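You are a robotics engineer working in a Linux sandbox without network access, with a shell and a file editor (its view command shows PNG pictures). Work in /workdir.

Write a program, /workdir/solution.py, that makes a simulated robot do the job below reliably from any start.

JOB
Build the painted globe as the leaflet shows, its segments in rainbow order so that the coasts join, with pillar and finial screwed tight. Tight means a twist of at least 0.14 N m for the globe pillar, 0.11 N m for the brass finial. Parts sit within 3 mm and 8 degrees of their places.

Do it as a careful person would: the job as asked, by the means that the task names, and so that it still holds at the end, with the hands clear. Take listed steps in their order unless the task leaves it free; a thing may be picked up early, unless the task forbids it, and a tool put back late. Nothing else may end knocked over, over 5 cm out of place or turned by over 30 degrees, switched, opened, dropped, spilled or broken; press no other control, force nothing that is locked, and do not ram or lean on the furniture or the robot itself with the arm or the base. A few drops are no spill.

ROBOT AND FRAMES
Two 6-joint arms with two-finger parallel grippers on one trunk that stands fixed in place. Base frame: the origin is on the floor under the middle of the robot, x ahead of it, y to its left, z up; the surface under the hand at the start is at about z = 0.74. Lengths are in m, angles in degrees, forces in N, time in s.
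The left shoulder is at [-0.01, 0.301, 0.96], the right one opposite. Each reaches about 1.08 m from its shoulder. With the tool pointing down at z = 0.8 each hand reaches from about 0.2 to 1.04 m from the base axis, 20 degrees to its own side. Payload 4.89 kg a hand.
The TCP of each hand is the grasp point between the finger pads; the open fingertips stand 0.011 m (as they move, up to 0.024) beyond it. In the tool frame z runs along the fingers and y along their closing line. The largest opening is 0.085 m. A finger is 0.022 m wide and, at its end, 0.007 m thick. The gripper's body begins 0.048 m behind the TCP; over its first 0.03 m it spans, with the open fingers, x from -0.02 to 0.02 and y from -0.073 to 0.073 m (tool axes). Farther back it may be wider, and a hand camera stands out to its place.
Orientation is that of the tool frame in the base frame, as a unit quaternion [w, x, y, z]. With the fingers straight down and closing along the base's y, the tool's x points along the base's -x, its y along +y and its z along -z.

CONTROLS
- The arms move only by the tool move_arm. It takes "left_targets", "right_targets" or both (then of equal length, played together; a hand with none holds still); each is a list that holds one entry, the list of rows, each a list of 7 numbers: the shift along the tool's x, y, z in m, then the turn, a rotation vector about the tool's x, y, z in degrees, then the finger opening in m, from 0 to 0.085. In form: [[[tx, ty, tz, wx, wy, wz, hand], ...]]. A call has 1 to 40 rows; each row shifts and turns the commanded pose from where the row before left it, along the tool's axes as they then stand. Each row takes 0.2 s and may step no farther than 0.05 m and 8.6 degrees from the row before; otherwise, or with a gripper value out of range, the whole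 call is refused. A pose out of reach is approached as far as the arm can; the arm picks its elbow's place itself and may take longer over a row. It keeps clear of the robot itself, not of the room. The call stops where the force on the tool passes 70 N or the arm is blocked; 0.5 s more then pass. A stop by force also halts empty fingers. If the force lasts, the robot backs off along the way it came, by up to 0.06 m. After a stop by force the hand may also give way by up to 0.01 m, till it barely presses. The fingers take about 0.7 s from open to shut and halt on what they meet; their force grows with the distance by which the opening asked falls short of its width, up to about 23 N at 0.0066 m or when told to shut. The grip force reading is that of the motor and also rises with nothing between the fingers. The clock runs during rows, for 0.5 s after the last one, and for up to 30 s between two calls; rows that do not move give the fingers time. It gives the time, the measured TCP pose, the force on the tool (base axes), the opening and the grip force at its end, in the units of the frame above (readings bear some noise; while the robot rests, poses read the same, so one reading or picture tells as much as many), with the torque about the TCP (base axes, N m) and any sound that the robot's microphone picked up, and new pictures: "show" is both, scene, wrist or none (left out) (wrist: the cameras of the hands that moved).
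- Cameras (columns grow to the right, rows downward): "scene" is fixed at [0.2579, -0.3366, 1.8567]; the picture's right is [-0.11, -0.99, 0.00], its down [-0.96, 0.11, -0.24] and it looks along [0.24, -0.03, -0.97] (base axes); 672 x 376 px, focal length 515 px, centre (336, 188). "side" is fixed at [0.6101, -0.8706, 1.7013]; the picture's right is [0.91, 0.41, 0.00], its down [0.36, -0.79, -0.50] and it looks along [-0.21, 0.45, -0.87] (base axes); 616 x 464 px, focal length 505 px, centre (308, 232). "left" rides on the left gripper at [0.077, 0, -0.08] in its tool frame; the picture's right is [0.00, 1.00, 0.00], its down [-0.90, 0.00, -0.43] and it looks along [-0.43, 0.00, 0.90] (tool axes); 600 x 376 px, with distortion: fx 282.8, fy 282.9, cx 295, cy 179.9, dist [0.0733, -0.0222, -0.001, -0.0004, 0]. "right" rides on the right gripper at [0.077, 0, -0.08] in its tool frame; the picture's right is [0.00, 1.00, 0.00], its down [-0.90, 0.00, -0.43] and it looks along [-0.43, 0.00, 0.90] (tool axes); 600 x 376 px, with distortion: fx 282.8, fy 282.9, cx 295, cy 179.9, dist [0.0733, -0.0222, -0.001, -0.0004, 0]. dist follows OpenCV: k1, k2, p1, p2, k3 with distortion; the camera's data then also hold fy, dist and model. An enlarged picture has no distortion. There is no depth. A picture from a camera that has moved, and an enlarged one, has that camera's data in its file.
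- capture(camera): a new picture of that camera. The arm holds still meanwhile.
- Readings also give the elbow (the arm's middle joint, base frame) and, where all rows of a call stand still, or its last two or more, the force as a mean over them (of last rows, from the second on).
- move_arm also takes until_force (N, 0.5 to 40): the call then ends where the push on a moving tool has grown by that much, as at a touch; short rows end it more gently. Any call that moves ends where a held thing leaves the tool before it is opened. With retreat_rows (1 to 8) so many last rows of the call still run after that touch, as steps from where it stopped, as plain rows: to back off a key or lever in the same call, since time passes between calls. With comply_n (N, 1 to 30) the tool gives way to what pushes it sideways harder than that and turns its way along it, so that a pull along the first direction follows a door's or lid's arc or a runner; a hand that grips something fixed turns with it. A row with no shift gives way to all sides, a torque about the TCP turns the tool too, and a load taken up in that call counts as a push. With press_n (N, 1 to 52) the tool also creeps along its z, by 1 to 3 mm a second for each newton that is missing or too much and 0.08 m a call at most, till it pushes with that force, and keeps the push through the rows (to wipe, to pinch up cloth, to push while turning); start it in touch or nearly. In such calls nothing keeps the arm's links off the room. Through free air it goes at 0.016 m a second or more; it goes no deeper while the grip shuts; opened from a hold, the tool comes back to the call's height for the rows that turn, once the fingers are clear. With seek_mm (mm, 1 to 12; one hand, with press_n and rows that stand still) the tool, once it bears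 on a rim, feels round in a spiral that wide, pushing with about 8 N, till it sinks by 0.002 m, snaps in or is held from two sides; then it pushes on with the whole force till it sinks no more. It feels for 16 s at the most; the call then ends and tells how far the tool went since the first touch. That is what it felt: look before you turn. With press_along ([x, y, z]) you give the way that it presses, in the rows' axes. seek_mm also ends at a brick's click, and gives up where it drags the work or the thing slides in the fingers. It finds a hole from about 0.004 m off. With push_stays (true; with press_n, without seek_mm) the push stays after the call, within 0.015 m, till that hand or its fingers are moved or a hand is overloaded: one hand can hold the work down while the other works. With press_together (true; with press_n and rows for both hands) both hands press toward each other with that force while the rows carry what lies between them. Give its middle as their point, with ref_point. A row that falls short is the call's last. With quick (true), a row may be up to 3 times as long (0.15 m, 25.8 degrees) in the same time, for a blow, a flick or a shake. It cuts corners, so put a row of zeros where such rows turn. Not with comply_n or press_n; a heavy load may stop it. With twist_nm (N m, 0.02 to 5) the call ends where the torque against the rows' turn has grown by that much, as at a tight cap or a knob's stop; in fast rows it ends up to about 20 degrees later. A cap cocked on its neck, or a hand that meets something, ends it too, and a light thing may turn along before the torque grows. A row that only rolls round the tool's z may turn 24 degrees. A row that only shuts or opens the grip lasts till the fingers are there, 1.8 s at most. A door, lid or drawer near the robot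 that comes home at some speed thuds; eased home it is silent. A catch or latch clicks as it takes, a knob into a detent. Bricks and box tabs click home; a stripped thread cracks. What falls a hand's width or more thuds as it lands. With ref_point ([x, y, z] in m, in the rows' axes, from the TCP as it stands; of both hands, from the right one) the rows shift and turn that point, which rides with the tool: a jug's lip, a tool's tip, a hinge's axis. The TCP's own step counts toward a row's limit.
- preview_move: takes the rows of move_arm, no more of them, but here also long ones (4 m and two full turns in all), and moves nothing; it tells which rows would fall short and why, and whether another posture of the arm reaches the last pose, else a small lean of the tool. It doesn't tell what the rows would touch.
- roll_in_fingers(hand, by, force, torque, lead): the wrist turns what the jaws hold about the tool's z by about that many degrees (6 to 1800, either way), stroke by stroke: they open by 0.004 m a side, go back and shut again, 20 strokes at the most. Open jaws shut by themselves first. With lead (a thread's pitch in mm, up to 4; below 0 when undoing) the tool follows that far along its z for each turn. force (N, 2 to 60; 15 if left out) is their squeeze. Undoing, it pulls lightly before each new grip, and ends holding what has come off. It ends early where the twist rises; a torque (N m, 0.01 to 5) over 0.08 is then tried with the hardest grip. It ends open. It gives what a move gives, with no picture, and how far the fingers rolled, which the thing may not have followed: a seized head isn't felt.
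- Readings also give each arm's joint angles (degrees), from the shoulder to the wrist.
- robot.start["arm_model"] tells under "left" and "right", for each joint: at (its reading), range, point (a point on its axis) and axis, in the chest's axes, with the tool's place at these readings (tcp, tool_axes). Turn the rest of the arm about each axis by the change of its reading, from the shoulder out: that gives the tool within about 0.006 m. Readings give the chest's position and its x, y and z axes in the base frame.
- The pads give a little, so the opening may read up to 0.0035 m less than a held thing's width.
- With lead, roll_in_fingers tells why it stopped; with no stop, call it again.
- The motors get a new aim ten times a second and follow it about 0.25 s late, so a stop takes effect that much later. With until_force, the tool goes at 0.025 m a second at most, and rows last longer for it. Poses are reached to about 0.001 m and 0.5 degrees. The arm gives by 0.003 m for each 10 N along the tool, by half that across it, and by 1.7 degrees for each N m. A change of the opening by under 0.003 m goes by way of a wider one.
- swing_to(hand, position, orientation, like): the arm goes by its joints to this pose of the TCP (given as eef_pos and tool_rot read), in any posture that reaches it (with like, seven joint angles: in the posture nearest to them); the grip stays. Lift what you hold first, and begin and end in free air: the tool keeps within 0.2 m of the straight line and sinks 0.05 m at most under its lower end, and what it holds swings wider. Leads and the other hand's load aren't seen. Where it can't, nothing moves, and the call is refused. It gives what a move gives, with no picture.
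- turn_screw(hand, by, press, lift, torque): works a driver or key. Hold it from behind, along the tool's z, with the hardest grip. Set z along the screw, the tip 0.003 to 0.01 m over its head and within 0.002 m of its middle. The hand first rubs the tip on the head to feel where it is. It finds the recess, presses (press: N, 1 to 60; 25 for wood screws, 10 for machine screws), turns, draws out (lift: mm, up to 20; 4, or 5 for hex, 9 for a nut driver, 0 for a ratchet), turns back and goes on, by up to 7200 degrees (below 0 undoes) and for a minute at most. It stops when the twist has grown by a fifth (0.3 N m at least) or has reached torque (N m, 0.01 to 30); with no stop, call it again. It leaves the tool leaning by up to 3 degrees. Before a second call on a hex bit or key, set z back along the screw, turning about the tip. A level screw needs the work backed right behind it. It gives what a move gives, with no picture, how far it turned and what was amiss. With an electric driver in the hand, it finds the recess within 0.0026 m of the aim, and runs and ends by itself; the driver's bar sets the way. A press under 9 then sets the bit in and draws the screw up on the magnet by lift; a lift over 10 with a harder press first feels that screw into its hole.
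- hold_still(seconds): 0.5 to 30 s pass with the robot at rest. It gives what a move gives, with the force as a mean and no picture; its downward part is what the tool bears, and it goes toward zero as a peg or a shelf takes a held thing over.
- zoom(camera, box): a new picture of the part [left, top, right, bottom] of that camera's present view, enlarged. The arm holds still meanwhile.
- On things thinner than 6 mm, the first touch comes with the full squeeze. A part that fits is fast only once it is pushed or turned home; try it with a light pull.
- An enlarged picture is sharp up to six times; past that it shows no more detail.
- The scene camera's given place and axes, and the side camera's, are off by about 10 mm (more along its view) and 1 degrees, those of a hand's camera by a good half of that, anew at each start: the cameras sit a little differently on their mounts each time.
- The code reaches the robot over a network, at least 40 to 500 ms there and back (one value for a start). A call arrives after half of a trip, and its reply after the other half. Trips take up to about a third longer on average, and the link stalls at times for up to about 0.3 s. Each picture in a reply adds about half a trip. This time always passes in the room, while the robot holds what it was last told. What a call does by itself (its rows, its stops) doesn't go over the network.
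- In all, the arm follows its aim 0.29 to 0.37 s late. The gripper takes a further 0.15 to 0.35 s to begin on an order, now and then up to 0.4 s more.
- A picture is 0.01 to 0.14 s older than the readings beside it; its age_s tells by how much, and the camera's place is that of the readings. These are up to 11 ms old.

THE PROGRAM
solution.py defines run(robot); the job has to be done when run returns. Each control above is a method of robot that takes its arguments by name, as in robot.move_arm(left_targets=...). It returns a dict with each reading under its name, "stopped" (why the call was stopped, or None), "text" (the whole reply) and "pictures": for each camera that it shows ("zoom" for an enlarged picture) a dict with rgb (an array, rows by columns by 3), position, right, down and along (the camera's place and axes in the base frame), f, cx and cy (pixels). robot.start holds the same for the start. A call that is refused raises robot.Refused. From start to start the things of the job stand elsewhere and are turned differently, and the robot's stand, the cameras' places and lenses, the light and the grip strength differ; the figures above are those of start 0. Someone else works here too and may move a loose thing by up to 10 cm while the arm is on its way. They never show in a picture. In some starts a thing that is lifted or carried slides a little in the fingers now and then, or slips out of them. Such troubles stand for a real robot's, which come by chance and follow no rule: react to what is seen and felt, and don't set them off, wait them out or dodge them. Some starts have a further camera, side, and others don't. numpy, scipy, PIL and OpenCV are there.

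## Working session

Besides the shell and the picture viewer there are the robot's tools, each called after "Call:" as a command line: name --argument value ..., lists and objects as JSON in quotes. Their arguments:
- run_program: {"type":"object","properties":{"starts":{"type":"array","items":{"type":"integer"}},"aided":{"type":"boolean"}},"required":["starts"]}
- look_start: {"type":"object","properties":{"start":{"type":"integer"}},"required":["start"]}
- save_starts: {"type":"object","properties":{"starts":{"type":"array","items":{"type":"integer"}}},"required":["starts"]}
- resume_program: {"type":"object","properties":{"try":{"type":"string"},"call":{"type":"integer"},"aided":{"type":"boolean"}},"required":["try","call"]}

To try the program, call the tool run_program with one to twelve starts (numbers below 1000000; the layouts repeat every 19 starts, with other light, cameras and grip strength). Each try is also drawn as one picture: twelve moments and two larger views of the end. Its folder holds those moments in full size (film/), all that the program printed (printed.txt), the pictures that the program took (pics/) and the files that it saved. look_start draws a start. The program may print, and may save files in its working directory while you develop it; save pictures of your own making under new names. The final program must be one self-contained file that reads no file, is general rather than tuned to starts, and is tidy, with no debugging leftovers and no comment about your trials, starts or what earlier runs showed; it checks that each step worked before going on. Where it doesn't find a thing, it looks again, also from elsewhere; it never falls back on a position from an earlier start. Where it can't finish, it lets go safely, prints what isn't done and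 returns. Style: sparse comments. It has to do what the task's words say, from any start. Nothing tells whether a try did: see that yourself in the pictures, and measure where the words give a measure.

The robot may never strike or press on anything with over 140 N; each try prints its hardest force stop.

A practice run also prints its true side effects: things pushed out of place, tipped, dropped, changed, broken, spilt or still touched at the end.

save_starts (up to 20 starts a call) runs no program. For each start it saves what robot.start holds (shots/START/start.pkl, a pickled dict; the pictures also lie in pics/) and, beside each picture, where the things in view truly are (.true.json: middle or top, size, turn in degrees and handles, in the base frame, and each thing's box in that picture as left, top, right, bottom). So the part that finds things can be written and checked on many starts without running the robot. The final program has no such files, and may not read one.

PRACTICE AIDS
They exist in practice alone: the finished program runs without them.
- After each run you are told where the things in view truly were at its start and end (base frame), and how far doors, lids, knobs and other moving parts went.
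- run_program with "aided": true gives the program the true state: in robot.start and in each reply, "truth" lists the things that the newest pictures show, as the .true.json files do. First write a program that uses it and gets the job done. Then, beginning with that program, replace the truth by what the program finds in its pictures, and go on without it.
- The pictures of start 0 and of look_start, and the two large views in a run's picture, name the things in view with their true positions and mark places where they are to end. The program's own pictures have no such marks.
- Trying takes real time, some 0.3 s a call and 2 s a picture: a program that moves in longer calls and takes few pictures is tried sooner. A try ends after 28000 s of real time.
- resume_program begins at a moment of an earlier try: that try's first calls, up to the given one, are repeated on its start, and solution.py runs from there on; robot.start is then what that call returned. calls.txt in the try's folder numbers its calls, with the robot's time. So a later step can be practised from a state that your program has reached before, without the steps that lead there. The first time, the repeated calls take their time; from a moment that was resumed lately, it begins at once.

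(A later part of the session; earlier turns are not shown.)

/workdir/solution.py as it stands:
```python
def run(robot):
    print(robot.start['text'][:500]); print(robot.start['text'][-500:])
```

```bash
cd /workdir && cp tools/final_v3.txt solution.py && wc solution.py src/* && cat tools/build.sh && cat src/m_build.py
```

```text
  1822  11204  95645 solution.py
   102    279   2447 src/a_core.py
   254   1858  13528 src/b_shapes.py
   185   1254  10233 src/c_view.py
   125    802   6756 src/d_room.py
   124    895   7582 src/e_find.py
   154    983   8422 src/g_arm.py
   244   1767  15092 src/h_plan.py
   664   3739  35181 src/m_build.py
    59    176   3774 src/x1.py
     6     11    278 src/x2.py
    38    139   2196 src/x_survey.py
    92    310   5011 src/xlib.py
    39    280   2267 src/y_dbg.py
  3908  23697 208412 total
#!/bin/bash
cd /workdir
if [ "$1" = final ]; then cat src/[a-w]_*.py | grep -v '# DBG$' > solution.py; else cat src/[a-w]_*.py src/y_dbg.py "$@" > solution.py; fi
python -c "import ast;ast.parse(open('solution.py').read())" && wc -l solution.py
# ---------------------------------------------------------------- looking

class Lookout:
    """Keeps the room's map and the globe's pose up to date with the right hand's camera."""
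    # Camera place (x, y), heading and lean of a sweep over the table within reach.
    SWEEP = [(0.38, -0.6, 0, 20), (0.38, -0.4, 0, 20), (0.36, -0.18, 0, 20), (0.36, 0.04, 0, 20), (0.37, 0.23, 0, 24),
             (0.46, 0.12, 10, 34), (0.44, 0.2, -80, 10), (0.64, 0.1, -90, 14), (0.44, -0.08, -80, 14),
             (0.7, -0.24, -90, 14), (0.44, -0.44, -80, 14), (0.7, -0.62, -20, 10), (0.72, -0.76, 110, 14),
             (0.44, -0.68, 70, 14), (0.66, -0.44, 125, 14), (0.46, -0.28, 60, 16), (0.7, -0.08, 100, 14),
             (0.6, -0.05, 170, 15)]
    LOOSE = ("north", *RAINBOW, "south", "pillar", "finial")
    SURE = 0.45

    def __init__(self, robot):
        self.arm = Arm(robot, "right")
        self.room = self.plan = self.globe = None
        self.placed = ["foot"]
        self.held, self.in_hand, self.taken_from = None, Pose(), Pose()
        self.started, self.tight, self.doubted = None, None, Pose()
        self.sweeps, self.levelled = 0, False

    def check_hold(self):
        if self.held and self.arm.width < SHAPES[self.held].handle[0]:
            name, self.held = self.held, None
            raise Trouble(f"{name} slipped out of the fingers")

    def go(self, *way, **options):
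        stopped = self.arm.move(*way, **options)
        self.check_hold()
        if stopped and "left the tool" in stopped:
            stopped = self.arm.move(*way, **options)
        if stopped and not options.keys() & {"until_force", "twist_nm"}:
            raise Trouble(stopped)
        return stopped

    def travel(self, goal):
        """Goes there over everything else; says whether there was a way."""
        load = self.in_hand(SHAPES[self.held].hull) if self.held else None
        opening = round(max(self.arm.width, self.arm.opening), 3)
        for way in itertools.islice(self.plan.routes(self.arm.aim, goal, opening, load), 4):
            if self.arm.can_follow(way):
                self.go(*way, step=0.03 if self.held else 0.045)
                return True
        note('no route', goal.p)  # DBG
        return False

    def close_ups(self, points, without):
        self.arm.opening, views = WIDE, []
        for tool in itertools.islice(self.plan.viewpoints(points, without, views), 10):
            if self.travel(tool):
                views.append(self.arm.picture(points, 0.012))
            if len(views) == 3:
                break
        return views

    def sweep(self, table):
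        arm, views = self.arm, []
        arm.opening = WIDE
        shift, swivel = [(0, 0), (0.03, 20), (0.015, -20)][self.sweeps % 3]
        self.sweeps += 1
        for x, y, yaw, lean in self.SWEEP:
            eye = [x + shift * np.sign(0.55 - x), y - shift * np.sign(y + 0.25), table + 0.45]
            tool = Pose(eye, tool_down(yaw + swivel, 15 - lean)) @ Pose(-CAMERA.p)
            way = next(filter(None, (arm.path(arm.aim, tool, bow) for bow in (0, 0.06, -0.06))), None)
            if way:
                self.go(*way, step=0.045)
                views.append(arm.picture())
        return views

    def survey(self):
        """Maps the table and finds every part that isn't in the globe yet."""
        first = self.room is None
        table, before = (0.74, {}) if first else (self.room.table, self.room.parts)
        views = self.sweep(table)
        mount, points = calibrate(views)
        if first:
            self.arm.mount = mount
            self.arm.light = light_colour(views, plane_grid((0.35, -0.65), (0.7, 0.2), 0.01, table))
            for view in views:
                view.adjust(self.arm.mount, self.arm.light)
        if self.globe:
            points = points[np.linalg.norm((points - self.globe.p)[:, :2], axis=1) > 0.09]
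        leaflets = LEAFLET.find(views, points, table)
        leaflets += [old for old in ([] if first else self.room.leaflets)
                     if all(np.linalg.norm(old.p - new.p) > 0.2 for new in leaflets)]
        self.room = Room(table, views, leaflets)
        self.plan = Planner(self.arm, self.room)
        note('survey', len(views), len(points), mount.p * 1000, turn_of(mount.R))  # DBG
        if self.started:
            self.room.parts[self.started] = before[self.started]
        self.find_globe(views)
        doubtful = {}
        for name in [name for name in self.LOOSE if name not in self.room.parts]:
            finder = Finder(name, self.room, views)
            found = [finder.sharpen(before.get(name, self.globe @ SEATS[name]))]
            if found[0][1] < 0.6:
                found = best_first(found + finder.search())
            if found[0][1] < self.SURE:
                found = best_first(found + self.search_globe(name, views))
            if found[0][1] > 0.35:
                self.room.parts[name] = found[0][0]
            if found[0][1] < 0.6 or name == "finial":
                doubtful[name] = found
            note(' ', name, [(p.p.round(3).tolist(), round(p.tilt), round(float(q), 2)) for p, q in found[:2]])  # DBG
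        for name, found in doubtful.items():
            self.choose(name, found)
        self.room.map_ground(views)

    def search_globe(self, name, views):
        """Looks for a part that fell onto the south cap or onto the segments."""
        levels = [SEATS[above].p[2] for below, above in (("south", "red"), ("orange", "north")) if below in self.placed]
        return [candidate for level in levels
                for candidate in Finder(name, self.room, views, level).search(self.globe.p - 0.11, self.globe.p + 0.11)]

    def choose(self, name, found):
        """Looks closely at each likely place of a part and keeps the best."""
        shape, visited, best = SHAPES[name], [], (None, self.SURE)
        for pose, score in found:
            middle = pose(shape.middle)
            if len(visited) > 2 or best[1] > 0.6 or score < 0.1:
                break
            if any(np.linalg.norm(middle - other) < 0.03 for other in visited):
                continue
            visited.append(middle)
            finder = Finder(name, self.room, self.close_ups(pose(shape.hull), [name]))
            results = [finder.sharpen(pose), *finder.search(middle - 0.08, middle + 0.08)]
            note('  choose', name, [(p.p.round(3).tolist(), round(p.tilt), round(float(q), 2)) for p, q in results[:3]])  # DBG
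            best = max([best, *results], key=lambda candidate: candidate[1])
        self.room.parts.pop(name, None)
        if best[0]:
            self.room.parts[name] = best[0]

    def fit_globe(self, guess, views, others=(), reach=6 * MM):
        group = Group([(SHAPES[name], SEATS[name]) for name in self.placed])
        swivel = 0 if "south" not in self.placed else 8 if len(views) > 1 else 0.5
        slack = [5, 5, 0 if self.levelled else 2, 0, 0, swivel]
        return fit_edges(group, guess, views, slack, others=[*self.room.bodies(*self.placed), *others], reach=reach)

    def set_globe(self, pose):
        if self.started:
            self.room.parts[self.started] = pose @ self.globe.inv() @ self.room.parts[self.started]
        self.globe = pose
        self.room.parts.update({name: pose @ SEATS[name] for name in self.placed})

    def find_globe(self, views):
        fits = [self.fit_globe(self.globe, views)] if self.globe else []
        if not fits or fits[0][1] < 0.65:
            feet = Finder("foot", self.room, views).search()[:3]
            yaws = range(0, 360 if "red" in self.placed else 45 if "south" in self.placed else 1, 15)
            for foot, _ in feet:
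                turned = [Pose(foot.p, rot_z(yaw)) for yaw in yaws]
                turned.sort(key=lambda pose: -self.colours_agree(pose, views))
                fits += [self.fit_globe(pose, views) for pose in turned[:3]]
        if not fits or max(support for _, support in fits) < 0.5:
            raise Trouble("the foot was not found")
        self.set_globe(max(fits, key=lambda fit: fit[1])[0])

    def colours_agree(self, globe, views):
        seats = [(name, globe @ SEATS[name]) for name in RAINBOW if name in self.placed]
        return sum(Finder(name, self.room, views).likeness(seat.R[None], seat.p[None])[0] for name, seat in seats)

    def globe_points(self):
        names = self.placed + [self.started] * bool(self.started)
        return np.vstack([self.room.parts[name](SHAPES[name].hull) for name in names])

    def look_at_globe(self):
        views = self.close_ups(self.globe_points(), [self.started, *self.placed])
        pose, support = self.fit_globe(self.globe, views, reach=10 * MM)
        note('globe', (pose.p - self.globe.p) * 1000, round(wrap(pose.yaw - self.globe.yaw), 1), round(support, 2), pose.p * 1000, round(pose.yaw, 1))  # DBG
        if support < 0.5:
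            raise Trouble("the globe is not where it was")
        self.set_globe(pose)
        self.check_segments(views)
        return views

    def check_segments(self, views):
        """Makes sure that the segments set so far are still there, unless something lies on top of them."""
        if self.room.distance(self.globe(SEATS["finial"].p), ["pillar", "south", *RAINBOW]) < 0.05:
            return
        tops = SEGMENT.skin[0][SEGMENT.skin[2] == "own"]
        note('tops', [round(self.room.vote(views, self.room.parts[n](tops), n).mean(), 2).item() for n in RAINBOW if n in self.placed])  # DBG
        gone = [name for name in RAINBOW
                if name in self.placed and self.room.vote(views, self.room.parts[name](tops), name).mean() < 0.03]
        if gone:
            self.placed, self.started = [name for name in self.placed if name not in gone], None
            raise Trouble(f"{gone[0]} is no longer in the globe")

    def level(self):
        """Touches the foot's stud, to make the heights that the camera sees agree with those of the fingers."""
        arm, stud = self.arm, self.globe(UP * (FOOT.height + finger_reach(0)))
        arm.opening = 0.0
        facing = heading(-arm.aim.R[:, 0])
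        tools = (Pose(stud + UP * 8 * MM, tool_down(facing + yaw)) for yaw in range(0, 360, 30))
        if not (any(self.plan.can_enter(tool, 0.0) and self.travel(tool) for tool in tools) and arm.press(0.016, 3)):
            raise Trouble("the foot's stud is not where it was seen")
        error = UP * (arm.pose.p[2] - stud[2])
        note('level', error[2] * 1000, (self.globe.p + error) * 1000, arm.reading('contact_force'))  # DBG
        self.go(arm.aim.shifted(UP * 0.1))
        if abs(error[2]) > 6 * MM:
            raise Trouble("the fingers missed the foot's stud")
        arm.mount = CAMERA.inv() @ Pose(-error) @ CAMERA @ arm.mount
        self.room.parts = {name: pose.shifted(error) for name, pose in self.room.parts.items()}
        self.set_globe(self.globe.shifted(error))
        self.room.table, self.levelled = self.globe.p[2], True

    def inspect(self, views):
        """Measures the part last left on the globe; says whether it sits in its place."""
        name = self.started
        shape, seat, finder = SHAPES[name], self.globe @ SEATS[name], Finder(name, self.room, views)
        guesses = [self.room.parts[name]] + [seat.shifted(UP * z) for z in (0, 5 * MM, 9 * MM)]
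        pose, support = max((finder.fit(guess, 5 * MM) for guess in guesses), key=lambda fit: fit[1])
        off = seat.inv() @ pose
        note('inspect', name, off.p * 1000, turn_of(off.R), round(support, 2)); check(self, name, pose)  # DBG
        if support < 0.5:
            self.started = None
            raise Trouble(f"{name} is not on the globe")
        self.room.parts[name] = pose
        return np.linalg.norm(off(shape.middle) - shape.middle) < 2.4 * MM and off.tilt < 4

    def locate(self, name):
        if name not in self.room.parts:
            raise Trouble(f"{name} was not found")
        shape, pose = SHAPES[name], self.room.parts[name]
        finder = Finder(name, self.room, self.close_ups(pose(shape.hull), [name]))
        found = [finder.sharpen(pose)]
        if found[0][1] < 0.62:
            found += finder.search(pose(shape.middle) - 0.08, pose(shape.middle) + 0.08)
        pose, score = max(found, key=lambda candidate: candidate[1])
        note('locate', name, len(finder.views), round(score, 2), pose.p * 1000, round(pose.tilt, 1)); check(self, name, pose)  # DBG
        if score < self.SURE or len(finder.views) < 2:
            raise Trouble(f"{name} is not where it was")
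        self.room.parts[name] = Pose(pose.p, rot_z(pose.yaw)) if pose.tilt < 2.5 else pose


# ---------------------------------------------------------------- handling

class Handler(Lookout):
    """Picks parts up and sets them down."""

    def pick(self, name, grasp):
        arm, shape, guess = self.arm, SHAPES[name], self.room.parts[name]
        arm.opening = grasp.opening
        if not self.travel((guess @ grasp.pose).backed(grasp.hover)):
            raise Trouble(f"there is no way to {name}")
        slack = [1.2, 1.2, 0.4, *[0.5 * (guess.tilt > 1)] * 2, 1.5]
        pose, support = fit_edges(shape, guess, [arm.picture(guess(shape.hull))], slack,
                                  others=self.room.bodies(name), reach=4 * MM)
        note('hover', name, (pose.p - guess.p) * 1000, round(support, 2), 'lean', grasp.lean, 'contact', round(grasp.contact, 4), grasp.opening)  # DBG
        if support < 0.45 and np.linalg.norm(guess.p - self.doubted.p) > 4 * MM:
            self.doubted = guess
            raise Trouble(f"{name} has been moved")
        self.taken_from = guess if support < 0.45 else pose
        tool = self.taken_from @ grasp.pose
        way = [tool.backed(distance) for distance in (grasp.hover - 5 * MM, 9 * MM, 5 * MM, 2 * MM, 0)]
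        if self.go(*way, step=5 * MM, until_force=7):
            if np.linalg.norm(arm.pose.p - tool.p) > 3 * MM:
                self.go(tool.backed(grasp.hover), step=0.01)
                raise Trouble(f"the fingers met something at {name}")
            self.go(arm.aim.backed(MM))
        arm.grip(0)
        note('grip', arm.width, arm.reading('contact_force'), (arm.pose.p - tool.p) * 1000)  # DBG
        if abs(arm.width - 2 * shape.handle[0]) > 3.5 * MM:
< truncated lines 283-397 >
...rn self.pick(name, grasp)
            if not (self.shift_part(name) or self.unblock(name) or self.drag(name)):
                raise Trouble(f"{name} cannot be taken where it lies")
        raise Trouble(f"{name} could not be stood up")

    def empty_hand(self):
        name, spots = self.held, self.plan.free_spots(self.held)
        opening, grip = round(self.arm.width + 12 * MM, 3), self.in_hand.inv()
        places = itertools.chain(self.plan.place_to_stand(name, grip, opening, spots),
                                 self.plan.place_to_lie(name, grip, opening, spots, (self.arm.pose @ self.in_hand).R))
        for place in itertools.chain(itertools.islice(places, 12), [self.taken_from]):
            if self.travel(self.tool_for(place.shifted(UP * 0.03))):
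                self.lower(place.p[2], 2.5)
                self.let_go(12 * MM)
                return self.go(self.arm.aim.backed(0.035), step=8 * MM)
        raise Trouble(f"there is no room to set {name} down")

    def stand_clear(self):
        if self.held:
            self.empty_hand()
        elif self.arm.opening < self.arm.width - MM:
            self.arm.grip(min(round(self.arm.width + 12 * MM, 3), WIDE))
        self.go(self.plan.raised(self.arm.aim, self.room.table + 0.36), step=0.02)


# ---------------------------------------------------------------- building

class Builder(Handler):
    # How far each part sinks over its stud, rod or key, and how much of that is thread.
    ENTRY = dict(pillar=(12 * MM, 6 * MM), south=(160 * MM, 0), north=(53 * MM, 0), finial=(10 * MM, 6 * MM),
                 **dict.fromkeys(RAINBOW, (9 * MM, 0)))
    NUDGES = [rot_z(angle)[:, 0] * radius * MM for radius, angles in
              ((0, (0, 0)), (1.2, range(0, 360, 60)), (2.2, range(15, 360, 45))) for angle in angles]

    def bring(self, seat, shift, **options):
        """Moves the held part's bottom to this shift from its seat, without turning the tool."""
        lever = self.arm.pose.R @ self.in_hand.p
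        return self.go(Pose(seat(shift) - lever, self.arm.aim.R), **options)

    def line_up(self, seat, shift):
        """Measures the globe and the held part once more, and sets the part upright at the shift from its seat."""
        self.look_in_hand()
        view = self.arm.picture(self.globe_points())
        pose, support = self.fit_globe(self.globe, [view], [(SHAPES[self.held], view.tool @ self.in_hand)], 3 * MM)
        note('line up', (pose.p - self.globe.p) * 1000, round(wrap(pose.yaw - self.globe.yaw), 1), round(support, 2))  # DBG
        moved = np.linalg.norm((pose @ seat).p - (self.globe @ seat).p)
        if support < 0.45 or moved > 5 * MM:
            raise Trouble("the globe has been moved")
        self.set_globe(self.globe.toward(pose, 0.5 if moved < 1.2 * MM else 1))
        tool = self.tool_for(self.globe @ seat @ Pose(shift))
        if tool.tilt < (148 if self.held in ("north", "finial") else 168) or not self.arm.posture(tool, 0):
            raise Trouble(f"{self.held} hangs askew")
        if np.linalg.norm(turn_of(self.arm.pose.R.T @ tool.R)) > 0.7:
            self.go(tool, tool, step=5 * MM, twist=2)
        return self.globe @ seat

    def settle(self, seat, shift):
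        """Poses are reached with some scatter, so this comes down again until the part is well centred."""
        for _ in range(6):
            tool = Pose(seat(shift) - self.arm.pose.R @ self.in_hand.p, self.arm.aim.R)
            self.go(tool.shifted(UP * MM), tool, step=3 * MM)
            if np.linalg.norm((self.arm.pose.p - tool.p)[:2]) < 0.45 * MM:
                break

    def sink(self, seat, nudge):
        """Lowers the held part over its stud, rod or key; says whether it went in."""
        entry, thread = self.ENTRY[self.held]
        self.settle(seat, nudge + UP * (entry + 3 * MM))
        f = self.arm.reading('contact_force') @ seat.R  # DBG
        if entry > 0.03 and not self.arm.press(0.019, 4):
            self.go(self.arm.aim.shifted(UP * (seat.p[2] + 6 * MM - self.height())), step=4 * MM, until_force=9)
        left = self.lower(seat.p[2] + thread, 4)
        note('sink', round((left + thread) * 1000, 1), f, self.arm.reading('contact_force') @ seat.R, seat.local((self.arm.pose @ self.in_hand).p)[:2] * 1000)  # DBG
        return left < 2 * MM

    def insert(self, seat_in_globe, near):
        """Goes in from the shift near, and again a little aside where the part catches."""
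        gate = np.array([near[0] / 6, 0, self.ENTRY[self.held][0] + 4 * MM])
        for nudge in self.NUDGES[:8 if self.held in RAINBOW else None]:
            seat = self.line_up(seat_in_globe, near)
            if not self.bring(seat, gate, step=5 * MM, until_force=5) and self.sink(seat, nudge + [gate[0] / 16, 0, 0]):
                self.started = self.held
                return
            self.go(self.arm.aim.shifted(UP * max(seat(gate)[2] - self.height(), 0)), step=5 * MM)
            self.bring(seat, near, step=5 * MM)
        raise Trouble(f"{self.held} does not go into its place")

    def set_segment(self, name):
        seat = self.globe @ SEATS[name]
        lift = self.room.table + Planner.CARRY - seat.p[2]
        near = [0.03, 0, lift]
        if self.travel(self.tool_for(seat @ Pose([0.1, 0, lift]))):
            self.go(self.tool_for(seat @ Pose(near)), step=0.015)
        elif not self.travel(self.tool_for(seat @ Pose(near))):
            raise Trouble("there is no way to the globe")
        self.insert(SEATS[name], near)
        self.let_go(4.5 * MM)
        self.go(self.arm.aim.shifted(UP * 0.02), step=5 * MM)
        self.go(self.arm.aim.shifted(UP * 0.06), step=0.02)

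    def set_on_axis(self, name):
        arm, near = self.arm, UP * (self.ENTRY[name][0] + 0.018)
        part = arm.aim @ self.in_hand
        seat = Pose(self.globe(SEATS[name].p), rot_z(part.yaw + arm.roll - np.clip(arm.roll, -90, 90)))
        aside = (part.p - seat.p) * [1, 1, 0]
        if name != "pillar" and np.linalg.norm(aside) > 0.22:
            self.travel(self.tool_for(seat.shifted(0.16 * unit(aside)).at_height(self.room.table + Planner.CARRY)))
        if not self.travel(self.tool_for(seat.shifted(near))):
            raise Trouble("there is no way to the globe")
        self.insert(self.globe.inv() @ seat, near)
        self.let_go(12 * MM)

    def centre_on(self, name, roll):
        """Puts the open fingers round a part on its thread; gives how far it still has to go down."""
        shape, view = SHAPES[name], self.arm.picture(self.globe_points())
        globe, support = self.fit_globe(self.globe, [view])
        seat = globe @ SEATS[name]
        pose, upright = fit_edges(shape, seat.at_height(self.room.parts[name].p[2]), [view], [0.3, 0.3, 3, 0, 0, 0],
                                  others=self.room.bodies(name), reach=3 * MM)
        note('thread', name, round((pose.p[2] - seat.p[2]) * 1000, 1), round(support, 2), round(upright, 2), (self.arm.pose.p - globe.p)[:2] * 1000, (pose.p - globe.p)[:2] * 1000); check(self, name, pose)  # DBG
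        if min(support, upright) < 0.45:
            raise Trouble(f"{name} is not on its thread")
        self.set_globe(globe)
        self.room.parts[name] = pose
        self.go(self.grip_from_above(name), step=5 * MM)
        self.roll(roll - self.arm.roll)
        return pose.p[2] - seat.p[2]

    def grip_from_above(self, name):
        shape = SHAPES[name]
        grasp = Grasp(shape, heading(-self.arm.aim.R[:, 0]), 0, 0, shape.level, 0)
        return Pose(self.room.parts[name].p) @ grasp.pose

    def roll(self, angle, pitch=0.0, twist=22, **options):
        way = [self.arm.aim @ Pose(UP * pitch * a / 360, rot_z(a)) for a in np.linspace(0, angle, 4)[1:]]
        return self.go(*way, twist=twist, **options)

    def spin_down(self, name, pitch, squeeze):
        """Turns a part down its thread, stroke by stroke, until it bears."""
        width, lefts, bears = 2 * SHAPES[name].handle[0], [np.inf] * 2, False
        self.arm.opening = round(width + 12 * MM, 4)
        if np.linalg.norm(self.arm.aim.p - self.grip_from_above(name).p) > 0.02:
            above = self.grip_from_above(name).backed(0.06)
            if not any(self.travel(above @ Pose(R=rot_z(angle))) for angle in (0, 90, -90)):
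                raise Trouble(f"there is no way to {name}")
        for _ in range(14):
            lefts.append(self.centre_on(name, -162))
            if lefts[-1] < 2.5 * MM and bears or max(lefts[-3:]) < 0.3 * MM:
                return
            self.arm.grip(width - squeeze)
            bears = self.roll(324, pitch, twist=18, twist_nm=0.05)
            note('  stroke', self.arm.reading('wrist_torque'), self.arm.reading('contact_force'), self.arm.width, self.arm.reading('finger_force'))  # DBG
            self.arm.grip(round(width + 12 * MM, 4))
        raise Trouble(f"{name} does not screw down")

    def turn_tight(self, sweep, step, wanted, dip):
        """Grips, bears down so that the foot holds, and turns in steps until the wanted twist is felt at rest."""
        arm, axis = self.arm, self.globe.p
        arm.grip(0)
        self.go(arm.aim.shifted(-UP * dip))
        for _ in range(int(sweep / step)):
            if not arm.can_follow([arm.aim.turned(rot_z(-step), axis)]):
                return
            self.go(arm.aim.turned(rot_z(-step), axis), twist=1.5)
            twists = [arm.twist_about(axis)]
            while len(twists) < 4 and np.mean(twists) > wanted - 0.02:
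                self.go(arm.aim)
                twists.append(arm.twist_about(axis))
            note('  twist', np.array(twists), arm.width, arm.reading('contact_force'), round(arm.pose.yaw, 1))  # DBG
            if np.mean(twists) > wanted:
                self.tight = self.started
                print(f"The {self.tight} holds a twist of {np.mean(twists):.2f} N m.")
                return

    def make_room_at_collar(self):
        """Moves the part that keeps the hand from the pillar's collar."""
        tall = [name for name in self.neighbours(self.globe.p, 0.3) if SHAPES[name].height > 0.05]
        for name in sorted(tall, key=lambda other: not any(self.plan.supposing(other).collar_grips(16))):
            self.locate(name)
            if self.shift_part(name):
                return
        raise Trouble("there is no room for the hand at the pillar's collar")

    def screw_pillar(self):
        """The rod is too thin to carry the twist, so the last turn is made by the wooden collar."""
        arm = self.arm
        for _ in range(5):
            self.spin_down("pillar", 1.25 * MM, 8 * MM)
            self.stand_clear()
            self.look_at_globe()
            self.room.parts["pillar"], arm.opening = self.globe @ SEATS["pillar"], 0.056
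            grips = ((tool, sweep) for sweep in (32, 16) for tool in self.plan.collar_grips(sweep))
            tool, sweep = next((grip for grip in grips if self.travel(grip[0].backed(0.035))), (None, 0))
            note('collar', tool and round(tool.tilt), sweep)  # DBG
            if not tool:
                self.make_room_at_collar()
                continue
            if not self.go(tool, step=5 * MM, until_force=8):
                self.turn_tight(sweep, 4, 0.18, 1.5 * MM)
                arm.grip(0.056)
            self.go(arm.aim.backed(5 * MM).shifted(UP * 0.03), step=0.01)
            if self.tight == "pillar":
                return
            self.stand_clear()
        raise Trouble("the pillar does not get tight")

    def screw_finial(self):
        self.spin_down("finial", MM, 2.5 * MM)
        self.centre_on("finial", -60)
        self.turn_tight(150, 2.5, 0.15, 3 * MM)
        self.arm.grip(0.036)
        if self.tight != "finial":
            raise Trouble("the finial does not get tight")

    def add(self, name):
        screw = {"pillar": self.screw_pillar, "finial": self.screw_finial}.get(name)
        if not (self.started == name and (self.inspect(self.look_at_globe()) or screw)):
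            if self.started:
                self.take_back(name)
            else:
                self.free(name)
                self.fetch(name)
            (self.set_segment if name in RAINBOW else self.set_on_axis)(name)
        if screw and self.tight != name:
            screw()
        self.stand_clear()
        views = self.look_at_globe()
        if not self.inspect(views):
            self.tight = None
            raise Trouble(f"{name} does not sit in its place")
        self.placed.append(name)
        self.started = None
        if name == "south":
            # The rainbow starts on the key that leaves the last gap facing the robot.
            self.globe = Pose(self.globe.p, rot_z(225 + wrap(self.room.parts[name].yaw, 45)))
        self.set_globe(self.fit_globe(self.globe, views, reach=3 * MM)[0])

    def take_back(self, name):
        grasp = self.plan.grasp_to_fit(name)
        if not grasp:
            raise Trouble(f"{name} cannot be taken off the globe again")
        self.pick(name, grasp)

    def free(self, name):
        """Stands up any part that leans on this one, or lies where the globe will be in the way."""
        for other, pose in list(self.room.parts.items()):
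            if other != name and name in self.room.parts and pose.tilt > 10:
                leans = SHAPES[name].distance(self.room.parts[name].local(pose(SHAPES[other].hull))).min() < 4 * MM
                handle = pose(UP * SHAPES[other].height)
                if leans or name == "pillar" and np.linalg.norm(handle - self.globe.p) < 0.17:
                    self.locate(other)
                    self.shift_part(other)

    def missing(self):
        return [name for name in SEATS if name not in self.placed]

    def build(self):
        setbacks, mapped = [], False
        while self.missing() and setbacks.count(self.missing()[0]) < 8:
            try:
                if not mapped:
                    if self.room:
                        self.stand_clear()
                    self.survey()
                    self.look_at_globe()
                    if not self.levelled:
                        self.level()
                    mapped = True
                self.add(self.missing()[0])
            except (*SETBACKS, self.arm.robot.Refused) as trouble:
                print(f"Looking again: {trouble}")
                setbacks.append(self.missing()[0])
                if len(setbacks) >= LIMIT: return  # DBG
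                mapped = False


def run(robot):
    left = Arm(robot, "left")
    left.move(left.aim.at_height(1.12), Pose([0.36, 0.62, 1.15], left.aim.R))
    builder = Builder(robot)
    builder.arm.move(builder.arm.aim.at_height(1.06), Pose([0.46, -0.55, 1.11], builder.arm.aim.R))
    builder.build()
    try:
        if builder.room:
            builder.stand_clear()
    except (*SETBACKS, robot.Refused) as trouble:
        print(trouble)
    print(f"Not done: {', '.join(builder.missing())}" if builder.missing() else "The globe is built.")
```

```bash
cd /workdir && sed -n 262,385p src/m_build.py
```

```text
        if abs(arm.width - 2 * shape.handle[0]) > 3.5 * MM:
            arm.grip(grasp.opening)
            self.go(tool.backed(0.035), step=0.01)
            raise Trouble(f"the fingers missed {name}")
        self.held, self.in_hand = name, grasp.pose.inv().shifted(-tool.local(arm.pose.p) * [1, 0, 1])
        self.started = None if self.started == name else self.started
        del self.room.parts[name]
        self.go(tool.shifted(UP * 0.02), step=5 * MM)

    def look_in_hand(self):
        """Measures how the part sits between the fingers."""
        shape = SHAPES[self.held]
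        view = self.arm.picture((self.arm.pose @ self.in_hand)(shape.hull), 8 * MM)
        # The part may slide along its own axis and turn about it, or swing about the pads.
        x, _, z = -self.in_hand.R[:, 2]
        pads = view.tool @ Pose(UP * 0.017, rot_y(np.degrees(np.arctan2(x, z))))
        best, slack = (view.tool @ self.in_hand, 0.0), [2.5, 0.4, 5, 0.7, 4, 4]
        for drop, swing in ((0, 0), (4, 0), (0, 8), (0, -8), (8, 0), (2, 18), (2, -18), (16, 0)):
            guess = pads @ Pose(UP * drop * MM, rot_y(swing)) @ pads.inv() @ view.tool @ self.in_hand
            fit = fit_edges(shape, guess, [view], slack, pads)
            best = max(best, fit, key=lambda found: found[1])
            if best[1] > 0.78:
                break
        best = fit_edges(shape, best[0], [view], slack, pads, reach=2 * MM)
        d = pads.inv() @ best[0] @ self.in_hand.inv() @ view.tool.inv() @ pads; note('in hand', self.held, d.p * 1000, turn_of(d.R), round(best[1], 2), (drop, swing)); check(self, self.held, best[0])  # DBG
        if best[1] < 0.45:
            raise Trouble(f"{self.held} sits badly in the fingers")
        self.in_hand = view.tool.inv() @ best[0]

    def tool_for(self, place):
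        """The tool pose that brings the held part there."""
        return place @ self.in_hand.inv()

    def height(self):
        return (self.arm.pose @ self.in_hand).p[2]

    def lower(self, z, force):
        """Lowers the held part gently until it rests, at about that height; gives how far it stays above."""
        for _ in range(3):
            if self.arm.press(max(self.height() - z, 0) + 2.5 * MM, force):
                break
        left = self.height() - z
        self.arm.press(MM, 1)
        self.check_hold()
        return left

    def let_go(self, play):
        name, self.held = self.held, None
        self.room.parts[name] = self.arm.pose @ self.in_hand
        self.arm.grip(round(2 * SHAPES[name].handle[0] + play, 4))

    def put_down(self, place, play=12 * MM):
        if not self.travel(self.tool_for(place.shifted(UP * 0.03))):
            raise Trouble(f"there is no way to set {self.held} down")
        self.look_in_hand()
        self.go(*(self.tool_for(place.shifted(UP * z)) for z in (0.02, 5 * MM)), step=5 * MM, twist=3)
        self.lower(place.p[2], 2.5)
        note('put down', self.arm.reading('contact_force'), (self.height() - place.p[2]) * 1000)  # DBG
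        self.let_go(play)
        self.go(self.arm.aim.shifted(UP * MM), self.arm.aim.shifted(UP * 3 * MM).backed(0.035), step=8 * MM)

    def shift_part(self, name):
        """Stands a part up where it is easy to take, or brings it nearer to that; says whether there was a way."""
        pose = self.room.parts[name]
        for grasp, place in self.plan.regrasps(name):
            start, end = pose @ grasp.pose, place @ grasp.pose
            load = grasp.pose.inv()(SHAPES[name].hull)
            there = next(self.plan.routes(self.arm.aim, start.backed(0.035), grasp.opening), None)
            across = there and next(self.plan.routes(start, end, grasp.opening, load, [name]), None)
            if across and self.arm.can_follow([*there, start, *across, end.backed(0.045)]):
                note('shift', name, 'tool tilt', round(180 - start.tilt), round(180 - end.tilt), place.p, round(place.tilt), self.arm.posture(start)[0], self.arm.posture(end)[0])  # DBG
                self.pick(name, grasp)
                self.put_down(place, grasp.opening - 2 * SHAPES[name].handle[0])
                return True
        return False

    def neighbours(self, point, within):
        """The loose parts near a point, the nearest first."""
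        gaps = {name: SHAPES[name].distance(pose.local(point)) for name, pose in self.room.parts.items()
                if name not in (self.started, *self.placed)}
        return sorted((name for name in gaps if gaps[name] < within), key=gaps.get)

    def unblock(self, name):
        """Moves a part that keeps the hand from this one."""
        others = self.neighbours(self.room.parts[name](UP * SHAPES[name].height), 0.15)
        for other in others:
            if other != name and any(self.plan.supposing(other).regrasps(name)):
                self.locate(other)
                if self.shift_part(other):
                    return True
        return False

    def drag(self, name):
        """Slides a lying segment out of a corner; says whether there was a way."""
        arm, pose = self.arm, self.room.parts[name]
        for tool, width, opening, shift in self.plan.drags(name) if name in RAINBOW and pose.tilt > 60 else ():
            arm.opening = opening
            if not self.travel(tool.backed(0.06)):
                continue
            note('drag', name, round(180 - tool.tilt), width, shift)  # DBG
            if not self.go(tool, step=5 * MM, until_force=7):
                arm.grip(width - 5 * MM)
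                note('  pinch', arm.width, arm.reading('finger_force'))  # DBG
                self.go(tool.shifted(shift), step=5 * MM, until_force=8)
                self.room.parts[name] = pose.shifted(arm.aim.p - tool.p)
                arm.grip(opening)
            self.go(arm.aim.backed(0.06), step=0.01)
            return True
        return False

    def fetch(self, name):
        for _ in range(5):
            self.locate(name)
            grasp = self.plan.grasp_to_fit(name)
            if grasp:
                return self.pick(name, grasp)
            if not (self.shift_part(name) or self.unblock(name) or self.drag(name)):
                raise Trouble(f"{name} cannot be taken where it lies")
        raise Trouble(f"{name} could not be stood up")

    def empty_hand(self):
        name, spots = self.held, self.plan.free_spots(self.held)
        opening, grip = round(self.arm.width + 12 * MM, 3), self.in_hand.inv()
        places = itertools.chain(self.plan.place_to_stand(name, grip, opening, spots),
```

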